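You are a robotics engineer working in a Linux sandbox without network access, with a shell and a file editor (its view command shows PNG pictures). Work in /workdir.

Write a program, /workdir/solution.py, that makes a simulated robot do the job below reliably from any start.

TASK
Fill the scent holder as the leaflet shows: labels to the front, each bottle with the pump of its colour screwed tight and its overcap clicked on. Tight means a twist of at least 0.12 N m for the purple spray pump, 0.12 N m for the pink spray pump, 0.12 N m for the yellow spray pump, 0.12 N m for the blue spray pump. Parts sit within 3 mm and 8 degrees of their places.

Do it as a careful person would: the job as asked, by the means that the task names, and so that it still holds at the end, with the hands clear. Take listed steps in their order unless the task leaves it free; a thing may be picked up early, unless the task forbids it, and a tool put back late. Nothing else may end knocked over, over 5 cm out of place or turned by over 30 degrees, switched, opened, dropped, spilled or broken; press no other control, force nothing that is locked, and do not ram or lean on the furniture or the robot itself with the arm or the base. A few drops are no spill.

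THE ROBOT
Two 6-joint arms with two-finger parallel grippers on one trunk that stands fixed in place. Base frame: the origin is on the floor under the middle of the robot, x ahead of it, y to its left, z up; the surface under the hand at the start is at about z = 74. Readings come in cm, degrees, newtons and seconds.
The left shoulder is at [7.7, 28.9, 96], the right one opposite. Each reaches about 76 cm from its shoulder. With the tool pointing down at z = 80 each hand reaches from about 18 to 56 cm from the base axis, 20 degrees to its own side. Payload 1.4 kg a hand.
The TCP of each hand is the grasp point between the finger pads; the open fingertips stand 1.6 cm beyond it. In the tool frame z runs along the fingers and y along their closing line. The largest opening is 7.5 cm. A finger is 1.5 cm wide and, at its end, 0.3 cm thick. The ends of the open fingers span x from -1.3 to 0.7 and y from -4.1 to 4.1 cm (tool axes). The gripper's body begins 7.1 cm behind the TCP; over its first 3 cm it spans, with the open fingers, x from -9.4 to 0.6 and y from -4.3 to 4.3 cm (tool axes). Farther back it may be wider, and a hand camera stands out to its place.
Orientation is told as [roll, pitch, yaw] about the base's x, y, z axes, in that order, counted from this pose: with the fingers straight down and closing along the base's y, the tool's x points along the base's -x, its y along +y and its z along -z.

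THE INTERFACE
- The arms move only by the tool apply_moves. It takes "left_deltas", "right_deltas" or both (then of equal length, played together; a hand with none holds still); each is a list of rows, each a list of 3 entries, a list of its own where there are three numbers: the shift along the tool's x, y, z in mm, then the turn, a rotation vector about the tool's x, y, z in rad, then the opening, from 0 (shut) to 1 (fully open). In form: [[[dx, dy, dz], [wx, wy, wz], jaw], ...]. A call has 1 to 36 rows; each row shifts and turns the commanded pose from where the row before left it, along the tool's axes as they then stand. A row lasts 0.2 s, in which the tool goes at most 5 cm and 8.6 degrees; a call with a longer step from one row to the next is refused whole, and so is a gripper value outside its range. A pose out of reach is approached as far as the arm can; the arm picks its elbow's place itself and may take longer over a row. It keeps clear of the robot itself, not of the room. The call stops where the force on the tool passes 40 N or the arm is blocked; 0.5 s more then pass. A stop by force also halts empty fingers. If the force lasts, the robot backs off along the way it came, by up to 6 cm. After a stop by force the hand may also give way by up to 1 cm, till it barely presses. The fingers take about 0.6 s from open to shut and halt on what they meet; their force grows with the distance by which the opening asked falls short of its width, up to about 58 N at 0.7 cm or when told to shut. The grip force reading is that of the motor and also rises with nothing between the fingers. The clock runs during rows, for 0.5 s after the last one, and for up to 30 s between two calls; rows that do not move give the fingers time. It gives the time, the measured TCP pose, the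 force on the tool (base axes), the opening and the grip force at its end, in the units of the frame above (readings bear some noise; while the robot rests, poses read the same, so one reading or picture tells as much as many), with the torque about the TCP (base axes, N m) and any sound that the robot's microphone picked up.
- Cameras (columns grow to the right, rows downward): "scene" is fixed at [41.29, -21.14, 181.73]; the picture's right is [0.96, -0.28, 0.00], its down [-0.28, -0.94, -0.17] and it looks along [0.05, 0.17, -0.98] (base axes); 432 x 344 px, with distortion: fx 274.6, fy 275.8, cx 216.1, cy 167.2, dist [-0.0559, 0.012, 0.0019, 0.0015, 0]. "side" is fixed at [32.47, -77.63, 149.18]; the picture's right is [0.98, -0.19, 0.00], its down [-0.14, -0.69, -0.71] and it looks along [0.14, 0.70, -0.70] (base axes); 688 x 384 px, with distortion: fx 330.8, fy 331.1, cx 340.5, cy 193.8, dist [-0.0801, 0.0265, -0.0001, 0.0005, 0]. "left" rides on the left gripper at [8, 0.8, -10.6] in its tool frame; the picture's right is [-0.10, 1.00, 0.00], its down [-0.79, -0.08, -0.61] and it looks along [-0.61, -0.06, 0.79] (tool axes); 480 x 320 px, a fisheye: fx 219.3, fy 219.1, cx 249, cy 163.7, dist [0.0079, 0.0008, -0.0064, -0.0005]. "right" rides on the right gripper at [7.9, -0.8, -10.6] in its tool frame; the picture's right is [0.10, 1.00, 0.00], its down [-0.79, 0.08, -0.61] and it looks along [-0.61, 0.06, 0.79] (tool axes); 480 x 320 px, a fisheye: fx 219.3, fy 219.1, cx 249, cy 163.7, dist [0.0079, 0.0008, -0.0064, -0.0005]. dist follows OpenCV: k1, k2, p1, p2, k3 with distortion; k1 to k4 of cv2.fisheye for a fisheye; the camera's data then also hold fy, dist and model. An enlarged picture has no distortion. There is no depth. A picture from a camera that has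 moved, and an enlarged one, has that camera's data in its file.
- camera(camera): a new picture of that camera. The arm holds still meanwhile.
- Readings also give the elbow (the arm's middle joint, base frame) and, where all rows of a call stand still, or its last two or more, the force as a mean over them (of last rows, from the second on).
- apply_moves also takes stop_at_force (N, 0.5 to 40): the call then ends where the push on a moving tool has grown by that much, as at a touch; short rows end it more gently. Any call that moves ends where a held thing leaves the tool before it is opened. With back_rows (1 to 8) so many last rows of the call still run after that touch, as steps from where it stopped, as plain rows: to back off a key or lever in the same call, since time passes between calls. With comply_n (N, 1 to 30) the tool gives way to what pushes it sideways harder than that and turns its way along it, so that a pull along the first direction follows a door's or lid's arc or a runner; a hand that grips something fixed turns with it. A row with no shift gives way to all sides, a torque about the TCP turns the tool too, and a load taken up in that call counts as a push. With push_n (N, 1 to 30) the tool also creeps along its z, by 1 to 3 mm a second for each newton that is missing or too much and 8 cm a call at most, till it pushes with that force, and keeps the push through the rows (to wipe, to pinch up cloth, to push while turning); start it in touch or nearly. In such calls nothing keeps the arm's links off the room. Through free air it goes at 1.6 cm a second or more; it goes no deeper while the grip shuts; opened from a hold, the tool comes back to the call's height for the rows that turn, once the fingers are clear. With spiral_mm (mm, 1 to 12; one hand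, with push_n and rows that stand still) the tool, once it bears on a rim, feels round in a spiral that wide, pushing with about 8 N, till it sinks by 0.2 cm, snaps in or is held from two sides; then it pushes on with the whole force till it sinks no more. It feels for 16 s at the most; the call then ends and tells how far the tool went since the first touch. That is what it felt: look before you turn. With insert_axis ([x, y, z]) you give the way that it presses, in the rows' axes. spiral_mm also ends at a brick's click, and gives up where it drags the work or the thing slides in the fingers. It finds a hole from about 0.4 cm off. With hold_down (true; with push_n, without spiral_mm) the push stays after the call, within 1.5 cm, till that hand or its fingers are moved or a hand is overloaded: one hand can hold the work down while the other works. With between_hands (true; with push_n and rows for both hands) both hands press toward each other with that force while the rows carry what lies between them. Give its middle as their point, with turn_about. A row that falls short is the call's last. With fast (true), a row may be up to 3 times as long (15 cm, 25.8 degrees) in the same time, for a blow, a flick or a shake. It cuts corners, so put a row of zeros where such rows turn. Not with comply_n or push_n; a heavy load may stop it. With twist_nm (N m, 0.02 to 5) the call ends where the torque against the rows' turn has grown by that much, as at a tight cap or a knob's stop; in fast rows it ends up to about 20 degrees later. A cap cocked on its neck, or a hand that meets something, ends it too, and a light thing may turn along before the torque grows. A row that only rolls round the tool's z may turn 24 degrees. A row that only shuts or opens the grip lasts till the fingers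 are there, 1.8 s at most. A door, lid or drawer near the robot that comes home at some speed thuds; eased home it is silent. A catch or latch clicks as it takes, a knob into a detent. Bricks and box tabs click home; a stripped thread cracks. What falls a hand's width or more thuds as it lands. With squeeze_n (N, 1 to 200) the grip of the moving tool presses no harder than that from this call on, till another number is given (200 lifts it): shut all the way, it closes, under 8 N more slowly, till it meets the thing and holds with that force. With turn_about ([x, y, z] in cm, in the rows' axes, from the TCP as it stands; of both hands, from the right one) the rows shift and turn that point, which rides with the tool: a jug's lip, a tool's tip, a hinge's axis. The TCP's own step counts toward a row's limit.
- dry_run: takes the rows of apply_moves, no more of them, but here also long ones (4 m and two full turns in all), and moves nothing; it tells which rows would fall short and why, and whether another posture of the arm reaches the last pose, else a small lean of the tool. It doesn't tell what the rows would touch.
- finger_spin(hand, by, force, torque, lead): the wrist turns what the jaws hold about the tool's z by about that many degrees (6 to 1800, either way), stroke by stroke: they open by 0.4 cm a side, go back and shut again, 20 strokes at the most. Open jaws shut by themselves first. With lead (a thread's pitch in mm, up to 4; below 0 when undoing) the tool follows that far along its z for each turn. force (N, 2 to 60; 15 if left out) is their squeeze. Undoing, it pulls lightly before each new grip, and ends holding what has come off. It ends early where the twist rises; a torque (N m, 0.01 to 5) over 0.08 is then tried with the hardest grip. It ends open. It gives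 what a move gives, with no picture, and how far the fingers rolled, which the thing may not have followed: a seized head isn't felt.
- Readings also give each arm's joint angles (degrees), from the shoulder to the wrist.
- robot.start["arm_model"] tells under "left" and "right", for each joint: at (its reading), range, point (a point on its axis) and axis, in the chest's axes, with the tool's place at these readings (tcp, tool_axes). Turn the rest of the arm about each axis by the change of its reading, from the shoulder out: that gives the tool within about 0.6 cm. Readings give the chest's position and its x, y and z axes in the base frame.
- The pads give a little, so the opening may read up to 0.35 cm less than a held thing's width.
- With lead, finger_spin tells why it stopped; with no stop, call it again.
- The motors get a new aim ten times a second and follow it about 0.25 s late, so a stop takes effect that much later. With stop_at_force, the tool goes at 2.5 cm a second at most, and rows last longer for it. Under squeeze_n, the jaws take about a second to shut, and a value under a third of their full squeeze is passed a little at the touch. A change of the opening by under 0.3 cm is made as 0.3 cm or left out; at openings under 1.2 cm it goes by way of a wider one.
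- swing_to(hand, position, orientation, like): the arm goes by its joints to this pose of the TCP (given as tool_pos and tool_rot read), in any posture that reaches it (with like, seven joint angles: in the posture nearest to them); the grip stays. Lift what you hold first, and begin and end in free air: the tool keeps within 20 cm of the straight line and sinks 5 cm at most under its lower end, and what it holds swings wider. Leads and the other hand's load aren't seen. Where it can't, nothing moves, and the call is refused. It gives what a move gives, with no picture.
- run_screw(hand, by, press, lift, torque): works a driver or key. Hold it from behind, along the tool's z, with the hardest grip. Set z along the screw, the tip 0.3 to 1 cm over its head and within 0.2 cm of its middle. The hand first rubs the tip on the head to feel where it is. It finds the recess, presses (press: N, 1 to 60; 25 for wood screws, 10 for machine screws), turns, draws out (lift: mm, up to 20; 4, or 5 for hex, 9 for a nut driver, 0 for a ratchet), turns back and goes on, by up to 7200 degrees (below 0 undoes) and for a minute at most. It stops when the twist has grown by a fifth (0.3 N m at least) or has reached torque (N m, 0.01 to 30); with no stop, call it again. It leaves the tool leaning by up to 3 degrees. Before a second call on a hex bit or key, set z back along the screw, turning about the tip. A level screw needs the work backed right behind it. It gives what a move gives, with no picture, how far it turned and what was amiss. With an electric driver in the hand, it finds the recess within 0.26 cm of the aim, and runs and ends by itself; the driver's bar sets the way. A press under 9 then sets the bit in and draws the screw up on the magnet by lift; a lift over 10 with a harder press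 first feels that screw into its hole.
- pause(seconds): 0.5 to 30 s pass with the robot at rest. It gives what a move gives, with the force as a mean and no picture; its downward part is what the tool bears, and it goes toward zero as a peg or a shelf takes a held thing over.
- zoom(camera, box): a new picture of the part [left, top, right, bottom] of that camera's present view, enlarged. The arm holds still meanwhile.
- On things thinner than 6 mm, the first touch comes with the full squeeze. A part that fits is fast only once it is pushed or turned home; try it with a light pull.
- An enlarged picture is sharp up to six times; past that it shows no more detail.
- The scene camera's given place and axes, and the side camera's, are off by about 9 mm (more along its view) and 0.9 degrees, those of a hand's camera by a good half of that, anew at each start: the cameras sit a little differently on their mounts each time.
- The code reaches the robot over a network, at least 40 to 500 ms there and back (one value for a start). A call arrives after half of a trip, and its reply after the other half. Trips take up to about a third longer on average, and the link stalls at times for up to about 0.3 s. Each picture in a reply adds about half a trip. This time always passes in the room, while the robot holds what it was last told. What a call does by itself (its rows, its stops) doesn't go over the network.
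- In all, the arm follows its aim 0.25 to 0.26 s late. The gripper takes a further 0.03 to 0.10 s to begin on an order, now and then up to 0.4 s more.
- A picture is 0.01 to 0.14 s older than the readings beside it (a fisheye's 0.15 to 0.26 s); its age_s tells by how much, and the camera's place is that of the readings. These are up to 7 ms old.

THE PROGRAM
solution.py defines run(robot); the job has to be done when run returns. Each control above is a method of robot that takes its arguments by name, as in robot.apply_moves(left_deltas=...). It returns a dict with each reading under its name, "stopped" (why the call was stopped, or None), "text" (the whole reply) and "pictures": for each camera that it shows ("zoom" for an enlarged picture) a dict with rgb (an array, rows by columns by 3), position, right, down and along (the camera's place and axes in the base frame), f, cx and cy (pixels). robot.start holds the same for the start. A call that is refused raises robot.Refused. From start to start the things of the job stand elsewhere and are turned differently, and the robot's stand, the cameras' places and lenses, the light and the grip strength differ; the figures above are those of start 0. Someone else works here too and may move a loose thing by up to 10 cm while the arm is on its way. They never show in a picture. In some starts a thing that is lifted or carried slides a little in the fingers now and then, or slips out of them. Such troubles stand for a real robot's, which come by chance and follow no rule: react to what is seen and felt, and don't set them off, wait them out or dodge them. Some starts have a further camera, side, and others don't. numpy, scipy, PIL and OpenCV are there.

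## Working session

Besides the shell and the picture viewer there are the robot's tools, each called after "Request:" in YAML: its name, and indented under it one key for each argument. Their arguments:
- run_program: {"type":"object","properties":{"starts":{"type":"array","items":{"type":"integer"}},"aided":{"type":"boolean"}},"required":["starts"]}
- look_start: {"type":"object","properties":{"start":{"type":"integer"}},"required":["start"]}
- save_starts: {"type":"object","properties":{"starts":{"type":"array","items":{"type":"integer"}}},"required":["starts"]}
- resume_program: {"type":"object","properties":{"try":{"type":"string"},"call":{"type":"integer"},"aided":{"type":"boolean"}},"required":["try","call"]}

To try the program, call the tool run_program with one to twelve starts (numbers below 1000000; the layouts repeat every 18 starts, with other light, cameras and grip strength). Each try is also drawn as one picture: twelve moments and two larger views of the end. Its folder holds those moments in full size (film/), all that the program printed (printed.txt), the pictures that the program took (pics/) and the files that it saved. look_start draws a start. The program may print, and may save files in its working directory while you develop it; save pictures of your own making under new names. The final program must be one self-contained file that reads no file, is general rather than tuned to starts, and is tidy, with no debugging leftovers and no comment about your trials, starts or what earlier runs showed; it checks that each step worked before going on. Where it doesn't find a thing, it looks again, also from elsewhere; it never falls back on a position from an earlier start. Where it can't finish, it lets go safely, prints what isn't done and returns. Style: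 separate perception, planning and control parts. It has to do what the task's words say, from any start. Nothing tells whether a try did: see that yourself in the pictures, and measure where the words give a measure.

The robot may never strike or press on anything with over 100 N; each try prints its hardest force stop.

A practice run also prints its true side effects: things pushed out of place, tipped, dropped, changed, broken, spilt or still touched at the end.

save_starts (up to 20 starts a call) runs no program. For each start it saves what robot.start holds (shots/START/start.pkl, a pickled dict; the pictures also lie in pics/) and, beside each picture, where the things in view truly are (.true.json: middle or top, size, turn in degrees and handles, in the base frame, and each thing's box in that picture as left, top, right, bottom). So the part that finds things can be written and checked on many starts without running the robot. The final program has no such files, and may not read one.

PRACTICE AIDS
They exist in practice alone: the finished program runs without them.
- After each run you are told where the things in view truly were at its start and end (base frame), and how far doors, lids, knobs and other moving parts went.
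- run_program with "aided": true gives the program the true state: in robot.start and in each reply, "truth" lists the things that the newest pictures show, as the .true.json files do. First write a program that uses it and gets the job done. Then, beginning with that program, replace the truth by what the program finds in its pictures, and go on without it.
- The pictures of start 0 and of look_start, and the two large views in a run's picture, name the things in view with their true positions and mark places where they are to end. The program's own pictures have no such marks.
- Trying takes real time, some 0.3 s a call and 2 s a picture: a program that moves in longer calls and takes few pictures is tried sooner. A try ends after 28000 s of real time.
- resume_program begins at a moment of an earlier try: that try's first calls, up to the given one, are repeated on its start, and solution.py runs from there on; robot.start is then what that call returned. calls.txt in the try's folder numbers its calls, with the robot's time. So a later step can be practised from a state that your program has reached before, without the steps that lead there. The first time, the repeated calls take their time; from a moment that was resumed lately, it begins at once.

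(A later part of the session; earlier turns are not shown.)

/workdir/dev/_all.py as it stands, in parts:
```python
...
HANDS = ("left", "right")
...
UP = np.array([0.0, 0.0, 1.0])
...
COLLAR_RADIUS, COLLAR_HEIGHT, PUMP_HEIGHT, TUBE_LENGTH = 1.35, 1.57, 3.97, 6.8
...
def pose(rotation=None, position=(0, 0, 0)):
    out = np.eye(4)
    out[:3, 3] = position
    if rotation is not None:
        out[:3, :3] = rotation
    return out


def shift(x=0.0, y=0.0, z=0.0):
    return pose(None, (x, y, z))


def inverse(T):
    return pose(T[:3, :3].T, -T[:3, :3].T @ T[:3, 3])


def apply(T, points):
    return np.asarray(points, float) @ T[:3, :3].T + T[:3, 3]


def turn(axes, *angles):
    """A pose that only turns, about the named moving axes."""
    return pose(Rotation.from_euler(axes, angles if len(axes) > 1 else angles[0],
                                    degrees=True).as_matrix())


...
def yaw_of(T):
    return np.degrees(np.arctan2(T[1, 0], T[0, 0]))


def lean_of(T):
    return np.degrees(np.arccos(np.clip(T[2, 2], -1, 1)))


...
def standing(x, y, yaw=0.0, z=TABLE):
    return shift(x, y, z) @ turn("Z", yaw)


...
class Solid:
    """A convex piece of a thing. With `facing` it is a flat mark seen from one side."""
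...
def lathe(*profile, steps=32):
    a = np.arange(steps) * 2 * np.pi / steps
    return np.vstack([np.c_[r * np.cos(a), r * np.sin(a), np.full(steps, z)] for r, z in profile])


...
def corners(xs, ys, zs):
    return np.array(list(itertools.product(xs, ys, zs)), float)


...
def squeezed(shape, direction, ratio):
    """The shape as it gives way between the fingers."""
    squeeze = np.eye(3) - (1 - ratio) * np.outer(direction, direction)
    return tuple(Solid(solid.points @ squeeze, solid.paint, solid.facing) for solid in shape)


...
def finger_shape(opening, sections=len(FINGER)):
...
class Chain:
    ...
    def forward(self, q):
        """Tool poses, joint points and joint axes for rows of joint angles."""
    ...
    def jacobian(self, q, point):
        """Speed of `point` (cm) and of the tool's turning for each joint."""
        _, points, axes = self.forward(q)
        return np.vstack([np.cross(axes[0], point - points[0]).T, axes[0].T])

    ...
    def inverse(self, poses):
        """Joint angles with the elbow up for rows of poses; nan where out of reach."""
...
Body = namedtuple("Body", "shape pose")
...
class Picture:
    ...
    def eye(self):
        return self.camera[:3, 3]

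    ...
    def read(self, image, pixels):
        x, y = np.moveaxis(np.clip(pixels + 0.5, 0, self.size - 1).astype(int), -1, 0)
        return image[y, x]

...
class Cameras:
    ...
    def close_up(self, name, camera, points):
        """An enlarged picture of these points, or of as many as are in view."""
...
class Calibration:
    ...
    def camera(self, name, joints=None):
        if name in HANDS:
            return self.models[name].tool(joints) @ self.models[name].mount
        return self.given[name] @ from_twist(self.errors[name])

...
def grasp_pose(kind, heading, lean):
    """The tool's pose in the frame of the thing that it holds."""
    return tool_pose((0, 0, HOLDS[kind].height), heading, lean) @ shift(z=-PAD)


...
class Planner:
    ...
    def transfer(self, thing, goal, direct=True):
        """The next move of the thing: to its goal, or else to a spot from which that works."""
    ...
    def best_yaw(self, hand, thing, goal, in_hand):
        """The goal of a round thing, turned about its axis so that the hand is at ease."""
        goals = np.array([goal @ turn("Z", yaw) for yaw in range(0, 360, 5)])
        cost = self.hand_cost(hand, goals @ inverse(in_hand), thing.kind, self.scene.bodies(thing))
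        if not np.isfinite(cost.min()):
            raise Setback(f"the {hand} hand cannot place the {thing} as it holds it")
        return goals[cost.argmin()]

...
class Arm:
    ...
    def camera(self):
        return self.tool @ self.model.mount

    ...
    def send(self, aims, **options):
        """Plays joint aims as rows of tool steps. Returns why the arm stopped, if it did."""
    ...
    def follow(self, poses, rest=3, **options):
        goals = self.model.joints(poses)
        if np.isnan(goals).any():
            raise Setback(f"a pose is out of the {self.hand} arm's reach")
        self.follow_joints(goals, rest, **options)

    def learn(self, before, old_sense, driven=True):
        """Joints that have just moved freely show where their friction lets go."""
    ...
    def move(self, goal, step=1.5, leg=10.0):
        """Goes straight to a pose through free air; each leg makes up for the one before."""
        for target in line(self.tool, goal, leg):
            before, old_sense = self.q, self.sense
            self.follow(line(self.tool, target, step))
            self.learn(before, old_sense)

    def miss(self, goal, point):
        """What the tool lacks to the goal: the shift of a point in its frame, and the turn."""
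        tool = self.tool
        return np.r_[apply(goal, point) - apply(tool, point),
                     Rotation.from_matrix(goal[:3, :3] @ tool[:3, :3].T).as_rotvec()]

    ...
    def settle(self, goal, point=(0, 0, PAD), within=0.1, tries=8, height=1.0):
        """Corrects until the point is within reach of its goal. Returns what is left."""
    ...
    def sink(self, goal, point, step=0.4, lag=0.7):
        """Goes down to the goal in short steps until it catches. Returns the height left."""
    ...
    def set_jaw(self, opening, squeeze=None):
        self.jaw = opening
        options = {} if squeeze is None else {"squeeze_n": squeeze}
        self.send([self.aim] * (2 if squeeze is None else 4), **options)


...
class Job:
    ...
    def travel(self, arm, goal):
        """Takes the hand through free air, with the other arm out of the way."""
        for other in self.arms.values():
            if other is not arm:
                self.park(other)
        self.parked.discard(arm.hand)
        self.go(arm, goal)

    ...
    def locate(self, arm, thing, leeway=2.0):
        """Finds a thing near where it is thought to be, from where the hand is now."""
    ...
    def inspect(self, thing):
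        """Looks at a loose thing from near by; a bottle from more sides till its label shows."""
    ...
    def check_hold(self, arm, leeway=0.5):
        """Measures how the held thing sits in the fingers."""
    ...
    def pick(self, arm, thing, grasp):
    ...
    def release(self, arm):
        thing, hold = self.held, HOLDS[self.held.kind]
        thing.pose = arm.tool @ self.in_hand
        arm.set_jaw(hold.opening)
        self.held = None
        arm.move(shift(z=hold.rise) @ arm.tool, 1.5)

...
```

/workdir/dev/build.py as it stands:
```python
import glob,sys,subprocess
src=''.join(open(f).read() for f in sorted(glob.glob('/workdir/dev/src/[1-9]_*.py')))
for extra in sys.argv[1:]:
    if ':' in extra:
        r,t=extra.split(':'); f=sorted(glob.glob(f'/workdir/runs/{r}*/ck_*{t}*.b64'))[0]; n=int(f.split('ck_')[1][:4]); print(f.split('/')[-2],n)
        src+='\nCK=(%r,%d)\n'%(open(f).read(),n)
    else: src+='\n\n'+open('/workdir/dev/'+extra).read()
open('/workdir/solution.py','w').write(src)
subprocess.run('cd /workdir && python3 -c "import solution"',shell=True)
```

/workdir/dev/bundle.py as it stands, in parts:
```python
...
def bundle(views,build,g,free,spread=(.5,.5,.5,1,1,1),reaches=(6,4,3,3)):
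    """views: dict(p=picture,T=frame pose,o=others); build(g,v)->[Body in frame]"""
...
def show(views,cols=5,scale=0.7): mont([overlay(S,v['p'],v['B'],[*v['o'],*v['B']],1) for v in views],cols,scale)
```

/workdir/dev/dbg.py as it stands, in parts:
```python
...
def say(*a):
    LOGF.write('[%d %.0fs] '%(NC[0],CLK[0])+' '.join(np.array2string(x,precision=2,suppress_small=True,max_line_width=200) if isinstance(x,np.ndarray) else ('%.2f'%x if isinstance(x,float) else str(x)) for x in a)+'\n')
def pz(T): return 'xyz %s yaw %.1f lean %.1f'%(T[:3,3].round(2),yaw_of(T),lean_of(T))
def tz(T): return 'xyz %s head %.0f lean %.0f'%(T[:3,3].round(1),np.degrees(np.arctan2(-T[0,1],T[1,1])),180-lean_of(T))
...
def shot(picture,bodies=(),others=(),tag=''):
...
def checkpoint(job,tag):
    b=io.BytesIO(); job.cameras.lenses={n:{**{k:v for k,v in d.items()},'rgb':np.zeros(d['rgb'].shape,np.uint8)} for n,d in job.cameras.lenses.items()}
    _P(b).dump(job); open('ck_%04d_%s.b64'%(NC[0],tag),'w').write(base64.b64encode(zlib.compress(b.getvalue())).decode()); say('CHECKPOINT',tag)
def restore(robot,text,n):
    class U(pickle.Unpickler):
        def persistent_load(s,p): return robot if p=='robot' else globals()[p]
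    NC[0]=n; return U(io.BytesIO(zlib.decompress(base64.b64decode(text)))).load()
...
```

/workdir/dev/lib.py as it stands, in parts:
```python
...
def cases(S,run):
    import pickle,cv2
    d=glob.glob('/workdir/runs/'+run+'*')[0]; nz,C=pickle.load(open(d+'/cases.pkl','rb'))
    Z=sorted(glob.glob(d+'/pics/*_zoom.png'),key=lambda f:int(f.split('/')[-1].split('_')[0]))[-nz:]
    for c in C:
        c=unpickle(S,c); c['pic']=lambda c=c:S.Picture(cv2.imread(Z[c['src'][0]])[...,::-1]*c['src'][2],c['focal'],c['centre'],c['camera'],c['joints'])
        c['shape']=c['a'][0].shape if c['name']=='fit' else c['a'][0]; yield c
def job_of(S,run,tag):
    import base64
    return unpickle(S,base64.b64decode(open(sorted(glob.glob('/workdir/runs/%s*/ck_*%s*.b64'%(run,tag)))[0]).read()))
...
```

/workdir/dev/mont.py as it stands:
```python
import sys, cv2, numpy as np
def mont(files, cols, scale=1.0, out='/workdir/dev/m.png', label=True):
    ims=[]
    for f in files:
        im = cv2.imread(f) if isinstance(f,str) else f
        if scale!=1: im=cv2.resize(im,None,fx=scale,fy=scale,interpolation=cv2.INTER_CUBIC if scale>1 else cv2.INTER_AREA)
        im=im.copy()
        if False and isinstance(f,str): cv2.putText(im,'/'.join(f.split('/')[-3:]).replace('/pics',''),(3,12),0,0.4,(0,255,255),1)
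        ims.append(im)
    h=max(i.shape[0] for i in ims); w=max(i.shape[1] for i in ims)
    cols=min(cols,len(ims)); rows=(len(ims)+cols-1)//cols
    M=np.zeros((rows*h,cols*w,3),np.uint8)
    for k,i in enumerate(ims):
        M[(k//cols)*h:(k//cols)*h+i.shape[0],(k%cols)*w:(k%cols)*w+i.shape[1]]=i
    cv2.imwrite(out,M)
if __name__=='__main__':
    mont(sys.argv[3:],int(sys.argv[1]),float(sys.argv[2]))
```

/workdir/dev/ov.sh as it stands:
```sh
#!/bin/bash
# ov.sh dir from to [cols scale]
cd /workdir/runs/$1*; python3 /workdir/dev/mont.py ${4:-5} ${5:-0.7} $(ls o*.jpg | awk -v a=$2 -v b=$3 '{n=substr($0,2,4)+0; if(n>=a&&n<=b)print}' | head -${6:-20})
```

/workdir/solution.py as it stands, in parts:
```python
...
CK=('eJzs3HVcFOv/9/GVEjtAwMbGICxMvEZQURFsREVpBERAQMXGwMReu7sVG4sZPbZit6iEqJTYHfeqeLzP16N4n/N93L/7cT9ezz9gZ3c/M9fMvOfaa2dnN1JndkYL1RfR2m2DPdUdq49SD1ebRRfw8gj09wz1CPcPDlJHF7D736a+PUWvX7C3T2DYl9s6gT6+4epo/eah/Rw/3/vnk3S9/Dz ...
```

```bash
cd /workdir/dev && grep -v 'search' ../runs/025_start1/log.txt | cut -c1-150; cd ../runs/025_start1; python3 /workdir/dev/mont.py 5 0.62 $(ls o*.jpg | awk 'NR%2==0')
```

```text
[347 659s] turn 20.35 0.43 [-0.19 -0.26 -0.06] [-2.2 -2.7  1.2] [0.03 0.03 0.06] 2.55
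[348 662s] turn 0.35 0.33 [-0.22 -0.18 -0.08] [-2.5 -3.8 -0.2] [0.03 0.04 0.05] 2.55
[351 663s] REL xyz [-0.02  0.12  9.08] yaw 91.9 lean 0.7
[351 663s] CHECKPOINT s0
[353 670s]     settle [-0.09  0.09 -0.09] -> [-0.01  0.02 -0.15] 0.15 in 1
[355 675s] turn 60 0.60 [ 0.15 -0.14 -0.12] [5.8 4.4 2.5] [-0.03  0.13  0.06] 2.61
[356 678s] turn 40 0.36 [ 0.15 -0.13 -0.09] [4.8 4.4 1.6] [-0.08  0.08  0.07] 2.61
[357 680s] turn 20 0.63 [ 0.09 -0.17 -0.01] [-4.1 -4.   0.8] [ 0.03 -0.01  0.04] 2.61
[358 683s] turn 0 0.81 [ 0.08 -0.16 -0.04] [-3.5 -5.1 -1.1] [-0.02  0.01  0.06] 2.61
[361 685s] REL xyz [-0.02  0.12  9.01] yaw 94.3 lean 0.7
[361 685s] CHECKPOINT s1
[365 695s]     settle [ 0.11 -0.05  0.14] -> [-0.01 -0.05 -0.06] 0.08 in 3
[367 700s] turn 60 0.20 [ 0.07 -0.16 -0.05] [ 4.5  4.7 -0.4] [-0.03  0.06  0.01] 2.61
[368 703s] turn 40 0.35 [ 0.08 -0.16 -0.03] [3.  1.7 0.4] [0.01 0.07 0.05] 2.61
[369 706s] turn 20 0.68 [ 0.07 -0.2   0.04] [-4.4 -4.2 -0.4] [ 0.04 -0.01  0.11] 2.61
[370 708s] turn 0 0.49 [ 0.01 -0.18  0.02] [-6.7 -6.8  1.1] [ 0.03 -0.05  0.07] 2.61
[373 710s] REL xyz [-0.02  0.13  8.94] yaw 91.6 lean 0.7
[373 710s] CHECKPOINT s2
[374 714s]     settle [-0.03  0.1   0.1 ] -> [-0.03  0.1   0.1 ] 0.14 in 0
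[376 720s] turn 60 0.80 [ 0.12 -0.04  0.09] [5.7 3.5 0.7] [-0.04  0.11  0.04] 2.61
[377 722s] turn 40 0.82 [ 0.14 -0.12  0.1 ] [ 3.   1.6 -0.7] [-0.03  0.01  0.11] 2.61
[378 725s] turn 20 0.80 [ 0.19 -0.19  0.17] [-4.3 -3.1  0. ] [ 0.08 -0.01  0.06] 2.61
[379 728s] turn 0 0.97 [ 0.13 -0.17  0.16] [-1.7 -2.6  0.3] [0.02 0.02 0.1 ] 2.61
[382 729s] REL xyz [-0.02  0.1   8.89] yaw 92.2 lean 0.6
[382 729s] CHECKPOINT s3
[383 734s]     settle [-0.07 -0.06  0.05] -> [-0.07 -0.06  0.05] 0.11 in 0
[385 739s] turn 60 0.44 [ 0.09 -0.12  0.04] [4.1 3.8 0.2] [0.02 0.07 0.03] 2.61
[386 742s] turn 40 0.72 [ 0.12 -0.14  0.05] [ 2.2  2.2 -0.6] [-0.02  0.05  0.08] 2.61
[387 744s] turn 20 0.74 [ 0.15 -0.14  0.13] [-6.9 -6.9  0.4] [ 0.05 -0.04  0.11] 2.61
[388 747s] turn 0 0.78 [ 0.12 -0.2   0.12] [-5.5 -4.4 -0.1] [0.04 0.05 0.1 ] 2.61
[391 748s] REL xyz [-0.02  0.11  8.81] yaw 93.2 lean 0.7
[391 748s] CHECKPOINT s4
[396 760s]     settle [-0.04  0.09 -0.14] -> [-0.03 -0.04  0.03] 0.06 in 4
[398 765s] turn 60 0.66 [ 0.1  -0.16  0.08] [4.3 2.7 0.1] [-0.01  0.1   0.06] 2.61
[399 768s] turn 40 0.88 [ 0.15 -0.19  0.1 ] [ 4.8  3.2 -0.2] [-0.04  0.03  0.09] 2.58
[400 771s] turn 20 0.77 [ 0.15 -0.18  0.17] [-6.4 -6.  -0.6] [ 0.1  -0.05  0.05] 2.58
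[401 774s] turn 0 0.63 [ 0.07 -0.19  0.16] [-1.9 -1.5 -0.1] [-0.02 -0.02  0.05] 2.58
[404 775s] REL xyz [-0.01  0.1   8.75] yaw 92.1 lean 0.6
[404 775s] CHECKPOINT s5
[406 781s]     settle [ 0.2  -0.02 -0.02] -> [ 0.01  0.1  -0.1 ] 0.14 in 1
[408 786s] turn 60 0.53 [ 0.05 -0.11 -0.14] [5.6 3.6 1.2] [-0.04  0.07  0.04] 2.61
[409 789s] turn 40 0.70 [ 0.09 -0.14 -0.14] [ 4.8  2.6 -0.1] [-0.06  0.1   0.13] 2.61
[410 792s] turn 20 0.73 [ 0.13 -0.18 -0.04] [-6.6 -5.4 -0.5] [ 0.07 -0.02  0.11] 2.61
[411 794s] turn 0 0.85 [ 0.1  -0.21 -0.05] [-8.1 -8.3  0.1] [ 0.05 -0.03  0.04] 2.61
[414 796s] REL xyz [-0.01  0.12  8.68] yaw 93.3 lean 0.6
[414 796s] CHECKPOINT s6
[416 803s]     settle [-0.1  -0.16  0.1 ] -> [-0.02 -0.01  0.07] 0.07 in 1
[418 808s] turn 60 0.37 [ 0.12 -0.15  0.08] [ 2.2  1.5 -0.1] [-0.02  0.04  0.09] 2.61
[419 811s] turn 40 0.57 [ 0.16 -0.16  0.1 ] [6.  3.7 0.6] [-0.06  0.11  0.13] 2.61
[420 814s] turn 20 0.37 [ 0.15 -0.17  0.18] [-2.3 -2.4  0.3] [0.04 0.   0.05] 2.61
[421 816s] turn 0 0.39 [ 0.12 -0.19  0.18] [-3.8 -3.6 -0.4] [ 0.03 -0.02  0.09] 2.61
[424 818s] REL xyz [-0.02  0.14  8.6 ] yaw 92.0 lean 0.7
[424 818s] CHECKPOINT s7
[425 822s]     settle [-0.03  0.02 -0.1 ] -> [-0.03  0.02 -0.1 ] 0.10 in 0
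[427 827s] turn 60 0.68 [ 0.12 -0.16 -0.1 ] [4.2 2.8 0.6] [-0.02  0.04  0.09] 2.58
[428 830s] turn 40 0.75 [ 0.11 -0.15 -0.07] [ 3.2  3.  -0.4] [0.   0.07 0.09] 2.58
[429 833s] turn 20 0.94 [ 0.1  -0.19 -0.01] [-4.3 -4.6 -0.2] [ 0.07 -0.02  0.07] 2.58
[430 835s] turn 0 0.93 [ 0.07 -0.2  -0.01] [-5.2 -4.4 -0.4] [0.07 0.   0.08] 2.58
[433 837s] REL xyz [-0.03  0.13  8.54] yaw 91.3 lean 0.7
[433 837s] CHECKPOINT s8
[434 841s]     settle [-0.02 -0.15  0.02] -> [-0.02 -0.15  0.02] 0.15 in 0
[435 844s] END real 207 s
```

View /workdir/dev/m.png

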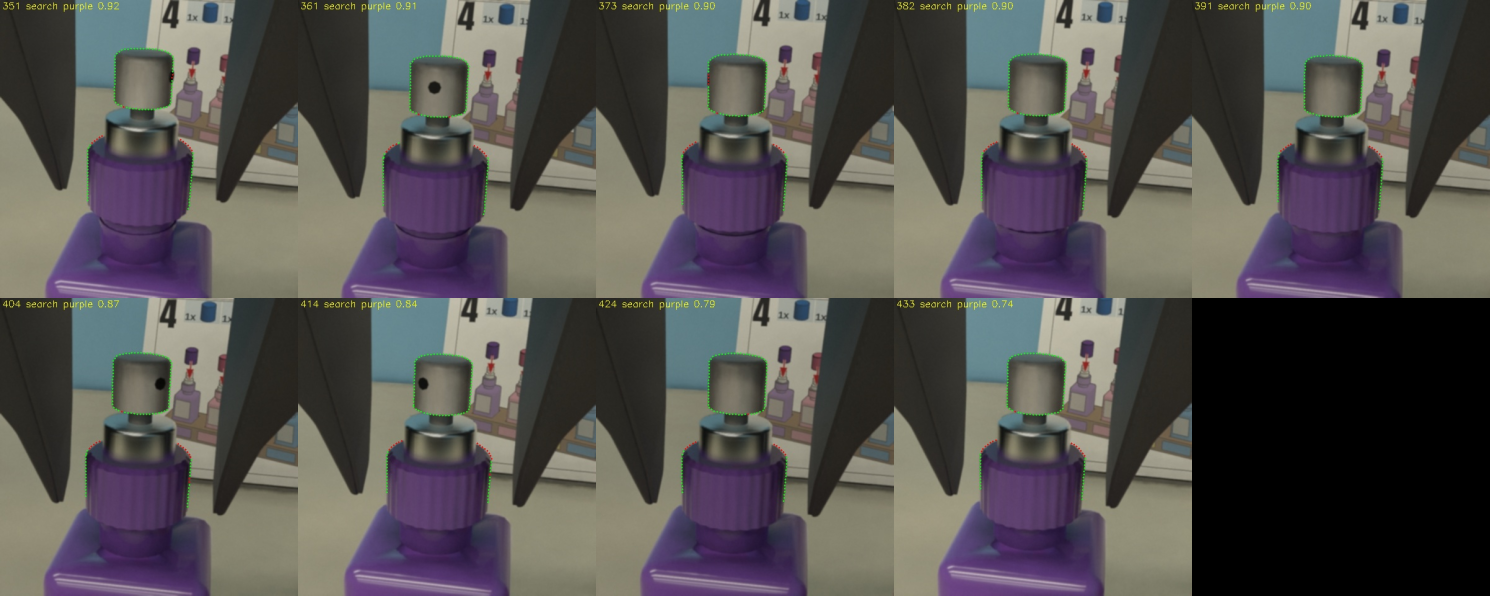

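```bash
cd /workdir/dev && cat > x7.py <<'EOF'
def head(T): return np.degrees(np.arctan2(-T[0,1],T[1,1]))
@guarded
def run(robot):
    job=restore(robot,*CK); sc=job.scene; p=sc.pumps['purple']; arm=job.arms['right']; b=sc.bottles[p.colour]
    axis=p.pose[:3,3]; z=axis[2]
    at=lambda h,z: shift(axis[0],axis[1],z)@turn('Z',h)@grasp_pose('pump',0,30)
    def arc(h0,h1,z,step=4):
        n=int(abs(h1-h0)/step)+1; return np.array([at(h,z) for h in np.linspace(h0,h1,n+1)[1:]])
    foot=job.in_hand[:3,3]
    for k,sq in enumerate((8,8,8,8,12,16,22,30,45)):
        h=80; before=arm.q; arm.follow(arc(0,h,z,7)); arm.learn(before,arm.sense); arm.settle(at(h,z),within=0.15)
        arm.set_jaw(0,sq); say('squeeze',sq,arm.reading['right_grasp_force'])
        while h>1:
            h1=max(0,h-20); arm.follow(arc(h,h1,z-0.1)); h=h1
            say('turn',h,float(head(arm.tool)-h),arm.miss(at(h,z),foot)[:3],arm.force,np.array(arm.reading['right_ft_torque']),arm.width,np.degrees(arm.drive-arm.q)[3:])
        arm.set_jaw(3.9); job.held=None; p.pose=shift(*axis[:2],z)
        job.locate(arm,b,0.6); job.locate(arm,p,0.6); say('REL',pz(inverse(b.pose)@p.pose),pz(b.pose)); z=p.pose[2,3]
        checkpoint(job,'t%d'%k)
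EOF
python3 build.py dbg.py x7.py 025_start1:s8
```

```text
025_start1 433
```

Request:
resume_program:
  try: "025_start1"
  call: 433

```text
start 1: the program ran to its end; ended at 1060 s after 108 calls; force stops 0; side effects: none; picture: runs/026_start1/film.png
truly, at the start (base frame, cm): purple scent bottle middle [66.8, 29.3, 78.9], turned -93.0 degrees; pink scent bottle middle [40.2, 13.3, 78.9], turned -84.0 degrees; yellow scent bottle middle [40.2, 26.4, 78.9], turned -107.0 degrees; blue scent bottle middle [47.2, 16.7, 78.9], turned -72.0 degrees; purple spray pump middle [57.4, -42.5, 80.0], turned -71.0 degrees; purple overcap middle [39.3, -38.2, 75.5], turned -68.0 degrees; pink spray pump middle [53.8, -31.9, 80.0], turned -71.0 degrees; pink overcap middle [34.2, -41.7, 75.5], turned -66.0 degrees; yellow spray pump middle [59.2, -47.8, 80.0], turned -71.0 degrees; yellow overcap middle [43.5, -31.0, 75.5], turned 150.0 degrees; blue spray pump middle [55.6, -37.2, 80.0], turned -71.0 degrees; blue overcap middle [41.7, -44.2, 75.5], turned -90.0 degrees; pump stand middle [56.5, -39.8, 77.7], turned -71.0 degrees
truly, at the end (base frame, cm): purple scent bottle middle [48.0, 4.8, 79.7], turned -93.0 degrees; pink scent bottle middle [48.1, -2.3, 79.7], turned -90.0 degrees; yellow scent bottle middle [48.1, -9.6, 79.7], turned -90.0 degrees; blue scent bottle middle [47.9, -16.7, 79.7], turned -89.0 degrees; purple spray pump middle [48.0, 4.8, 81.9], turned 21.0 degrees; purple overcap middle [39.3, -38.2, 75.5], turned -68.0 degrees; pink spray pump middle [53.8, -31.9, 80.0], turned -71.0 degrees; pink overcap middle [34.2, -41.7, 75.5], turned -66.0 degrees; yellow spray pump middle [59.2, -47.8, 80.0], turned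 -71.0 degrees; yellow overcap middle [43.5, -31.0, 75.5], turned 150.0 degrees; blue spray pump middle [55.6, -37.2, 80.0], turned -71.0 degrees; blue overcap middle [41.7, -44.2, 75.5], turned -90.0 degrees; leaflet middle [80.4, -14.6, 87.3], turned -94.0 degrees
```

```bash
cd /workdir/dev && grep -v 'search\|settle\|CHECK' ../runs/026_start1/log.txt | cut -c1-150; cd ../runs/026_start1; python3 /workdir/dev/mont.py 5 0.5 $(ls o*.jpg | awk 'NR%2==0')
```

```text
[440 853s] squeeze 8 10.70
[441 855s] turn 60 0.37 [-0.02 -0.01 -0.01] [4.6 2.9 0. ] [-0.06  0.03  0.08] 2.61 [-1.48  0.72  0.99]
[442 858s] turn 40 1.19 [ 0.07 -0.02  0.  ] [ 5.9  2.9 -0.4] [-0.06  0.08  0.19] 2.61 [-0.9   0.94  1.72]
[443 861s] turn 20 0.95 [ 0.03 -0.01  0.12] [-4.8 -5.8  0.5] [ 0.04 -0.06  0.08] 2.58 [1.33 1.03 1.51]
[444 864s] turn 0 0.81 [-0.06  0.06  0.13] [-2.7 -2.6  1. ] [-0.06  0.02  0.14] 2.61 [0.75 0.81 1.58]
[447 865s] REL xyz [-0.01  0.09  8.52] yaw 91.8 lean 0.6 xyz [48.6   5.09 74.64] yaw -93.0 lean 0.7
[457 886s] squeeze 8 9.00
[458 889s] turn 60 1.05 [ 0.15  0.12 -0.24] [5.2 3.7 1.1] [-0.05  0.05  0.21] 2.61 [-2.77  1.19  1.71]
[459 892s] turn 40 1.10 [-0.01 -0.09 -0.24] [5.8 3.1 0.1] [0.   0.06 0.2 ] 2.58 [-1.52  1.3   1.65]
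[460 894s] turn 20 0.14 [-0.34 -0.13 -0.18] [-1.7 -1.7  1.1] [ 0.01 -0.03  0.09] 2.58 [0.92 0.79 0.94]
[461 897s] turn 0 0.61 [-0.24  0.01 -0.19] [ 0.2 -0.7  1.3] [-0.02 -0.01  0.17] 2.61 [0.48 0.87 1.51]
[464 898s] REL xyz [-0.    0.09  8.51] yaw 91.4 lean 0.5 xyz [48.58  5.11 74.64] yaw -93.1 lean 0.7
[466 906s] squeeze 8 10.60
[467 909s] turn 60 1.28 [ 0.11 -0.05 -0.06] [6.  4.5 0.8] [0.01 0.08 0.18] 2.61 [-2.12  1.15  1.64]
[468 912s] turn 40 1.19 [-0.06 -0.09 -0.03] [ 3.2  2.7 -0.2] [-0.06  0.    0.13] 2.58 [-1.4   1.18  1.57]
[469 914s] turn 20 1.03 [-0.24 -0.14  0.02] [-1.1 -1.5  0.4] [-0.01  0.01  0.16] 2.58 [0.52 0.97 1.56]
[470 917s] turn 0 1.08 [-0.17 -0.03 -0.01] [-2.4 -3.9 -0.6] [ 0.03 -0.01  0.21] 2.61 [0.75 0.86 1.73]
[473 918s] REL xyz [-0.01  0.07  8.52] yaw 91.0 lean 0.6 xyz [48.55  5.12 74.66] yaw -93.0 lean 0.7
[475 926s] squeeze 8 9.20
[476 928s] turn 60 1.10 [ 0.03 -0.01 -0.02] [7.6 4.2 1.8] [-0.02  0.09  0.18] 2.61 [-1.99  1.22  1.56]
[477 931s] turn 40 1.12 [-0.06 -0.15  0.  ] [ 5.3  3.9 -0.1] [0.01 0.05 0.15] 2.58 [-1.53  1.24  1.5 ]
[478 934s] turn 20 0.80 [-0.02 -0.05  0.03] [-6.8 -5.7 -0.7] [ 0.04 -0.06  0.12] 2.58 [0.12 0.93 1.28]
[479 937s] turn 0 1.02 [-0.1  -0.    0.04] [-5.2 -7.8  0. ] [ 0.04 -0.02  0.18] 2.61 [0.57 1.11 1.66]
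[482 938s] REL xyz [-0.01  0.09  8.51] yaw 91.8 lean 0.5 xyz [48.58  5.15 74.65] yaw -93.0 lean 0.6
[484 945s] squeeze 12 8.00
[485 948s] turn 60 0.89 [0.05 0.03 0.03] [ 4.2  3.5 -0.2] [-0.07  0.04  0.12] 2.61 [-2.27  1.19  1.58]
[486 951s] turn 40 0.73 [-0.02 -0.08  0.05] [ 0.7 -0.1 -0.8] [ 0.06 -0.01  0.14] 2.58 [-1.43  1.31  1.32]
[487 954s] turn 20 0.99 [ 0.04 -0.08  0.09] [-2.4 -2.8  0.2] [ 0.01 -0.07  0.18] 2.61 [-0.01  1.2   1.6 ]
[488 957s] turn 0 0.84 [-0.09 -0.01  0.1 ] [-4.3 -5.2 -0.9] [ 0.04 -0.02  0.13] 2.58 [0.54 0.97 1.68]
[491 958s] REL xyz [-0.02  0.1   8.53] yaw 92.0 lean 0.7 xyz [48.63  5.11 74.64] yaw -93.1 lean 0.7
[496 970s] squeeze 16 14.30
[497 973s] turn 60 1.45 [ 0.06 -0.11  0.01] [ 6.8  4.2 -0.1] [-0.06  0.14  0.31] 2.58 [-2.67  0.96  2.03]
[498 976s] turn 40 1.11 [-0.14 -0.18  0.01] [ 4.2  3.  -0.5] [-0.03  0.08  0.17] 2.58 [-1.61  1.29  1.66]
[499 978s] turn 20 1.68 [-0.07 -0.07  0.03] [-6.3 -5.9  0. ] [ 0.09 -0.04  0.3 ] 2.61 [0.32 1.28 2.35]
[500 981s] turn 0 1.30 [-0.19 -0.07  0.03] [-4.2 -6.2  1. ] [ 0.07 -0.05  0.26] 2.58 [0.7  1.15 2.12]
[503 983s] REL xyz [-0.01  0.11  8.5 ] yaw 91.5 lean 0.6 xyz [48.6   5.1  74.68] yaw -92.7 lean 0.6
[512 1002s] squeeze 22 20.00
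[513 1005s] turn 60 1.90 [ 0.09 -0.03  0.05] [ 4.2  2.3 -1.2] [-0.02  0.04  0.3 ] 2.58 [-2.42  1.2   2.41]
[514 1007s] turn 40 1.01 [-0.16 -0.23  0.05] [ 6.9  3.7 -0.3] [0.01 0.05 0.16] 2.55 [-0.85  1.24  1.44]
[515 1010s] turn 20 2.10 [ 0.06 -0.02  0.1 ] [-3.7 -5.1 -0.8] [ 0.07 -0.03  0.35] 2.58 [0.65 1.31 2.63]
[516 1013s] turn 0 1.64 [-0.05 -0.03  0.07] [-2.2 -4.4 -0.2] [0.04 0.   0.36] 2.55 [0.5  1.21 2.3 ]
[519 1014s] REL xyz [-0.01  0.12  8.51] yaw 90.5 lean 0.6 xyz [48.61  5.15 74.67] yaw -92.7 lean 0.6
[524 1026s] squeeze 30 29.90
[525 1029s] turn 60 2.93 [ 0.08 -0.06  0.13] [6.2 2.7 0. ] [0.02 0.16 0.47] 2.55 [-1.62  1.67  3.4 ]
[526 1032s] turn 40 2.26 [ 0.09 -0.07  0.13] [7.1 4.8 0.4] [-0.07  0.07  0.36] 2.55 [-1.65  1.6   2.63]
[527 1034s] turn 20 2.55 [-0.03 -0.11  0.2 ] [-5.1 -6.3 -0.7] [ 0.09 -0.03  0.45] 2.55 [0.27 1.67 3.02]
[528 1037s] turn 0 2.32 [-0.21 -0.06  0.15] [-3.2 -5.  -0.1] [0.05 0.06 0.43] 2.55 [-0.09  1.45  3.1 ]
[531 1039s] REL xyz [-0.01  0.1   8.51] yaw 88.6 lean 0.7 xyz [48.63  5.14 74.66] yaw -92.8 lean 0.6
[534 1047s] squeeze 45 44.10
[535 1050s] turn 60 3.10 [ 0.07  0.07 -0.14] [5.3 2.5 0.2] [-0.04  0.04  0.51] 2.55 [-1.92  1.72  3.78]
[536 1053s] turn 40 1.76 [-0.11 -0.16 -0.15] [5.3 3.9 0.2] [0.02 0.04 0.3 ] 2.52 [-1.07  1.26  2.32]
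[537 1055s] turn 20 2.49 [-0.07 -0.11 -0.08] [-2.1 -4.7 -0.4] [ 0.08 -0.01  0.5 ] 2.55 [0.14 1.44 3.1 ]
[538 1058s] turn 0 2.75 [-0.26 -0.05 -0.12] [ 1.2 -1.4 -0.6] [0.05 0.1  0.57] 2.52 [0.32 1.51 3.69]
[541 1059s] REL xyz [-0.03  0.1   8.52] yaw 90.2 lean 0.7 xyz [48.58  5.11 74.63] yaw -92.7 lean 0.7
[541 1059s] END real 326 s
```

View /workdir/dev/m.png

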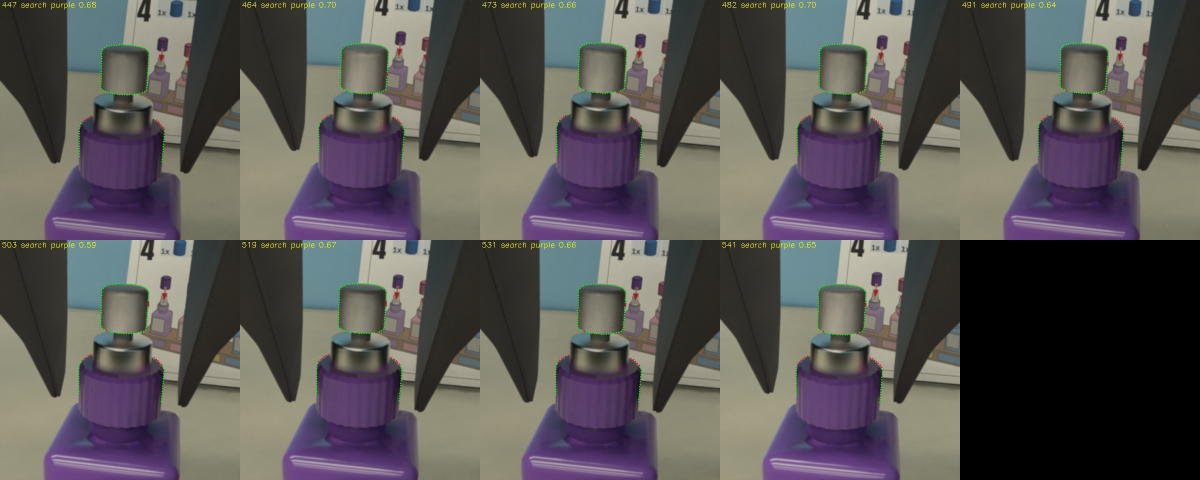

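```bash
cd /workdir/dev && cat > x8.py <<'EOF'
def snap(job,arm,T,tag,box=((-2.5,2.5),(-2.5,2.5),(-2,5)),names=('side',)):
    for name in (arm.hand,*names):
        if name in job.cameras.lenses:
            shot(job.cameras.close_up(name,arm.camera if name in HANDS else job.calibration.camera(name),apply(T,corners(*box))),tag=tag)
@guarded
def run(robot):
    job=restore(robot,*CK); sc=job.scene; p=sc.pumps['purple']; c=sc.caps['purple']; arm=job.arms['right']; b=sc.bottles[p.colour]
    arm.move(shift(z=5)@arm.tool)
    job.inspect(c); plan=job.planner.transfer(c,sc.goal(c)); arm=job.arms[plan.hand]; say(plan.hand,plan.final,tz(plan.grasp),pz(plan.goal))
    job.pick(arm,c,plan.grasp); say('width',arm.width,pz(inverse(plan.grasp)),pz(job.in_hand))
    goal=job.planner.best_yaw(arm.hand,c,sc.goal(c),job.in_hand)
    job.travel(arm,shift(z=4.5)@goal@inverse(job.in_hand))
    def sight():
        job.check_hold(arm); job.locate(arm,p,0.6)
        x,y,z=apply(p.pose,(0,0,COLLAR_HEIGHT)); return standing(x,y,yaw_of(goal),z)
    tool=lambda M,z: shift(z=z)@M@inverse(job.in_hand)
    M=sight(); foot=job.in_hand[:3,3]
    arm.settle(tool(M,3.1),foot,0.12); M=sight(); foot=job.in_hand[:3,3]
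    arm.settle(tool(M,2.7),foot,0.1); checkpoint(job,'over')
    say('sink',arm.sink(tool(M,1.2),foot),arm.miss(tool(M,0),foot)[:3])
    arm.settle(tool(M,1.1),foot,0.07); snap(job,arm,M,'mid')
    say('sink',arm.sink(tool(M,-.3),foot,0.3,0.5)-.3,arm.miss(tool(M,0),foot)[:3],arm.force)
    snap(job,arm,M,'sunk'); job.check_hold(arm); job.locate(arm,b,0.6); say('REL',pz(inverse(b.pose)@c.pose))
    checkpoint(job,'sunk')
    KP=np.array([80,80,80,10,10,10.]); q0=arm.q
    for F in (3,6,9,12,15,18,21,24,27):
        J=arm.chain.jacobian(q0,apply(arm.chain.forward(q0)[0][0],foot)); slack=-J[2]/100*F/KP
        arm.send([q0+arm.bias+slack]*4)
        say(F,arm.miss(tool(M,0),foot)*[1,1,1,57,57,57],arm.force,np.array(arm.reading['right_ft_torque']),np.degrees(arm.aim-arm.q))
        if 'click' in arm.reading['text'].lower(): say(arm.reading['text']); say(list(arm.reading)); break
    snap(job,arm,M,'pressed')
    arm.send([q0+arm.bias+slack*k for k in (.7,.4,.2,0,0)])
    job.release(arm); job.locate(arm,b,0.6);job.locate(arm,c,0.6); say('REL',pz(inverse(b.pose)@c.pose))
EOF
python3 build.py dbg.py x8.py 026_start1:t5
```

```text
026_start1 503
```

Request:
resume_program:
  try: "026_start1"
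  call: 503

```text
start 1: the program ran to its end; ended at 1044 s after 30 calls; force stops 0; side effects: scent purple lid is still touched; picture: runs/027_start1/film.png
truly, at the start (base frame, cm): purple scent bottle middle [66.8, 29.3, 78.9], turned -93.0 degrees; pink scent bottle middle [40.2, 13.3, 78.9], turned -84.0 degrees; yellow scent bottle middle [40.2, 26.4, 78.9], turned -107.0 degrees; blue scent bottle middle [47.2, 16.7, 78.9], turned -72.0 degrees; purple spray pump middle [57.4, -42.5, 80.0], turned -71.0 degrees; purple overcap middle [39.3, -38.2, 75.5], turned -68.0 degrees; pink spray pump middle [53.8, -31.9, 80.0], turned -71.0 degrees; pink overcap middle [34.2, -41.7, 75.5], turned -66.0 degrees; yellow spray pump middle [59.2, -47.8, 80.0], turned -71.0 degrees; yellow overcap middle [43.5, -31.0, 75.5], turned 150.0 degrees; blue spray pump middle [55.6, -37.2, 80.0], turned -71.0 degrees; blue overcap middle [41.7, -44.2, 75.5], turned -90.0 degrees; pump stand middle [56.5, -39.8, 77.7], turned -71.0 degrees
truly, at the end (base frame, cm): purple scent bottle middle [48.0, 4.8, 79.7], turned -93.0 degrees; pink scent bottle middle [48.1, -2.3, 79.7], turned -90.0 degrees; yellow scent bottle middle [48.1, -9.6, 79.7], turned -90.0 degrees; blue scent bottle middle [47.9, -16.7, 79.7], turned -89.0 degrees; purple spray pump middle [48.0, 4.8, 81.9], turned 21.0 degrees; purple overcap middle [48.6, 5.0, 90.7], turned 55.0 degrees; pink spray pump middle [53.8, -31.9, 80.0], turned -71.0 degrees; pink overcap middle [34.2, -41.7, 75.5], turned -66.0 degrees; yellow spray pump middle [59.2, -47.8, 80.0], turned -71.0 degrees; yellow overcap middle [43.5, -31.0, 75.5], turned 150.0 degrees; blue spray pump middle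 [55.6, -37.2, 80.0], turned -71.0 degrees; blue overcap middle [41.7, -44.2, 75.5], turned -90.0 degrees; leaflet middle [80.4, -14.6, 87.3], turned -94.0 degrees
obot))
         ~~~~^^^^^^^^^^^^
  File "solution.py", line 1668, in run
    M=sight(); foot=job.in_hand[:3,3]
  File "solution.py", line 1665, in sight
    job.check_hold(arm); job.locate(arm,p,0.6)
                         ~~~~~~~~~~^^^^^^^^^^^
  File "solution.py", line 1451, in locate
    raise Setback(f"the {thing} is not where it was")
<run_path>.Setback: the purple pump is not where it was
```

```bash
cd /workdir/dev && cut -c1-200 ../runs/027_start1/log.txt; ./ov.sh 027_start1 0 999 6 0.5 24
```

```text
[504 986s] inspect purple cap
[504 986s] go right xyz [ 35.6 -36.1  86.4] head -13 lean 20
[506 992s]     search purple 0.96 xyz [ 40.   -38.07  73.9 ] yaw 2.2 lean 0.3
[506 992s] right True xyz [0.1 0.4 2.7] head -100 lean 30 xyz [48.8   5.14 84.75] yaw -1.2 lean 0.1
[506 992s] pick right purple cap xyz [0.1 0.4 2.7] head -100 lean 30
[506 992s] go right xyz [ 40.1 -37.6  81.2] head -98 lean 30
[509 999s]     search purple 0.82 xyz [ 39.99 -37.93  74.09] yaw 6.8 lean 0.2
[511 1003s]     settle [-0.05  0.18  0.1 ] -> [ 0.08  0.07 -0.13] 0.11 in 2
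[519 1017s]     settle [-0.1   0.07 -0.31] -> [ 0.05 -0.01 -0.  ] 0.05 in 7
[520 1017s]     search purple 0.73 xyz [ 39.95 -38.37  73.85] yaw 9.6 lean 0.3
[523 1022s]     settle [ 0.01 -0.46 -0.25] -> [ 0.03 -0.07  0.03] 0.08 in 3
[525 1026s]     fit purple 0.58 xyz [ 40.03 -38.04  74.12] yaw 9.6 lean 0.2
[529 1032s]     fit purple 0.64 xyz [ 40.11 -37.94  78.87] yaw 9.3 lean 0.4
[529 1032s] width 2.43 xyz [ 0.95 -0.    2.55] yaw 81.3 lean 150.0 xyz [1.1  0.01 1.94] yaw 81.5 lean 150.0
[529 1032s] go right xyz [48.8  5.1 91.5] head 34 lean 30
[532 1043s]     fit purple 0.65 xyz [49.25  5.38 89.08] yaw 133.4 lean 0.2
[533 1043s]     search purple 0.00 None
[533 1043s] Traceback (most recent call last):
  File "solution.py", line 1646, in run
    try: main(Spy(robot))
         ~~~~^^^^^^^^^^^^
  File "solution.py", line 1668, in run
    M=sight(); foot=job.in_hand[:3,3]
  File "solution.py", line 1665, in sight
    job.check_hold(arm); job.locate(arm,p,0.6)
                         ~~~~~~~~~~^^^^^^^^^^^
  File "solution.py", line 1451, in locate
    raise Setback(f"the {thing} is not where it was")
<run_path>.Setback: the purple pump is not where it was

[533 1043s] END real 149 s
```

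View /workdir/dev/m.png

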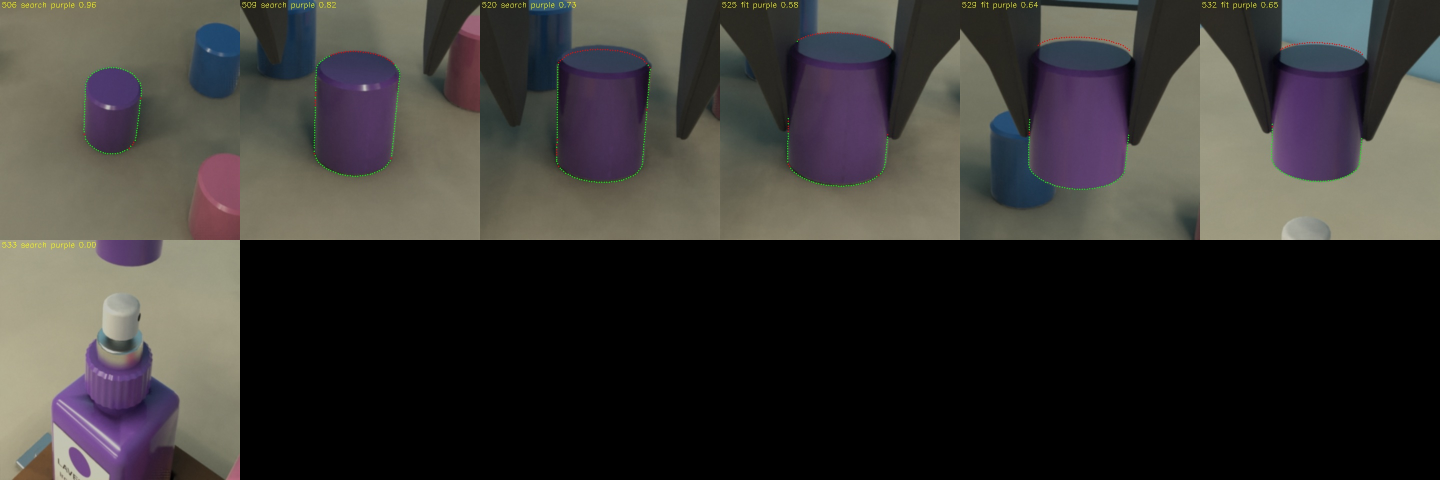

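```bash
cd /workdir/dev && cat > t21.py <<'EOF'
exec(open('bundle.py').read())
job=job_of(S,'026_start1','t5'); m=job.calibration.models['right']
def build(g,v):
    sh=(Solid(lathe((g['R'],0),(g['R1'],g['H']-g['ch']),(g['rt'],g['H'])),'purple'),Solid(lathe((g['rt'],g['H'])),'any',UP))
    if v['held']: sh=squeezed(sh,v['y'],1-g['sq']/10)
    return [Body(sh,np.eye(4))]
views=[]
for c in cases(S,'027_start1'):
    if c['r'].pose is None: continue
    p=c['pic'](); held=c['name']=='fit'; T=c['r'].pose; tool=m.tool(p.joints)
    if c['n'] in (520,525): T=shift(39.99,-37.95,74.05)
    if c['n']==525: ih=inverse(tool)@T
    if c['n']>525: T=tool@ih
    views.append(dict(p=p,T=T,o=[Body(finger_shape(2.43 if held else 4.3),tool)],held=held,y=T[:3,:3].T@tool[:3,1]))
g=dict(R=1.25,R1=1.25,H=3.,ch=.12,rt=1.13,sq=.1)
g=bundle(views,build,g,['R','R1','ch','rt','sq'],spread=(.3,.3,.3,1,1,1),reaches=(16,10,6,4,3,3))
show(views,6,0.65)
for v in views: print(v['B'][0].pose[:3,3],(inverse(m.tool(v['p'].joints))@v['B'][0].pose)[:3,3],lean_of(v['B'][0].pose))
EOF
python3 - < t21.py
```

```text
[0.609 0.388 0.435 0.442 1.436 0.286]
[0.517 0.356 0.302 0.32  1.234 0.125]
[0.341 0.327 0.305 0.285 1.267 0.114]
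[0.327 0.346 0.297 0.257 0.28  0.116]
[0.327 0.348 0.281 0.245 0.197 0.115]
[0.289 0.346 0.289 0.24  0.181 0.112]
R=1.233(0.008) R1=1.209(0.007) ch=0.088(0.029) rt=1.127(0.007) sq=-0.151(0.054)
[ 39.902 -38.053  74.015] [ 0.826 -1.198 14.036] 0.8255054518479957
[ 39.992 -37.839  74.154] [ 2.13  -0.205  4.006] 0.008628804303290124
[ 39.955 -37.966  74.1  ] [ 0.919 -0.083  2.496] 0.18446334527274888
[ 40.008 -38.031  74.128] [ 1.064 -0.005  2.109] 0.2852534864548769
[ 40.115 -38.221  78.696] [0.939 0.018 2.225] 0.5162795476167108
[49.376  5.482 88.986] [0.92  0.011 2.257] 0.6915144397876488
```

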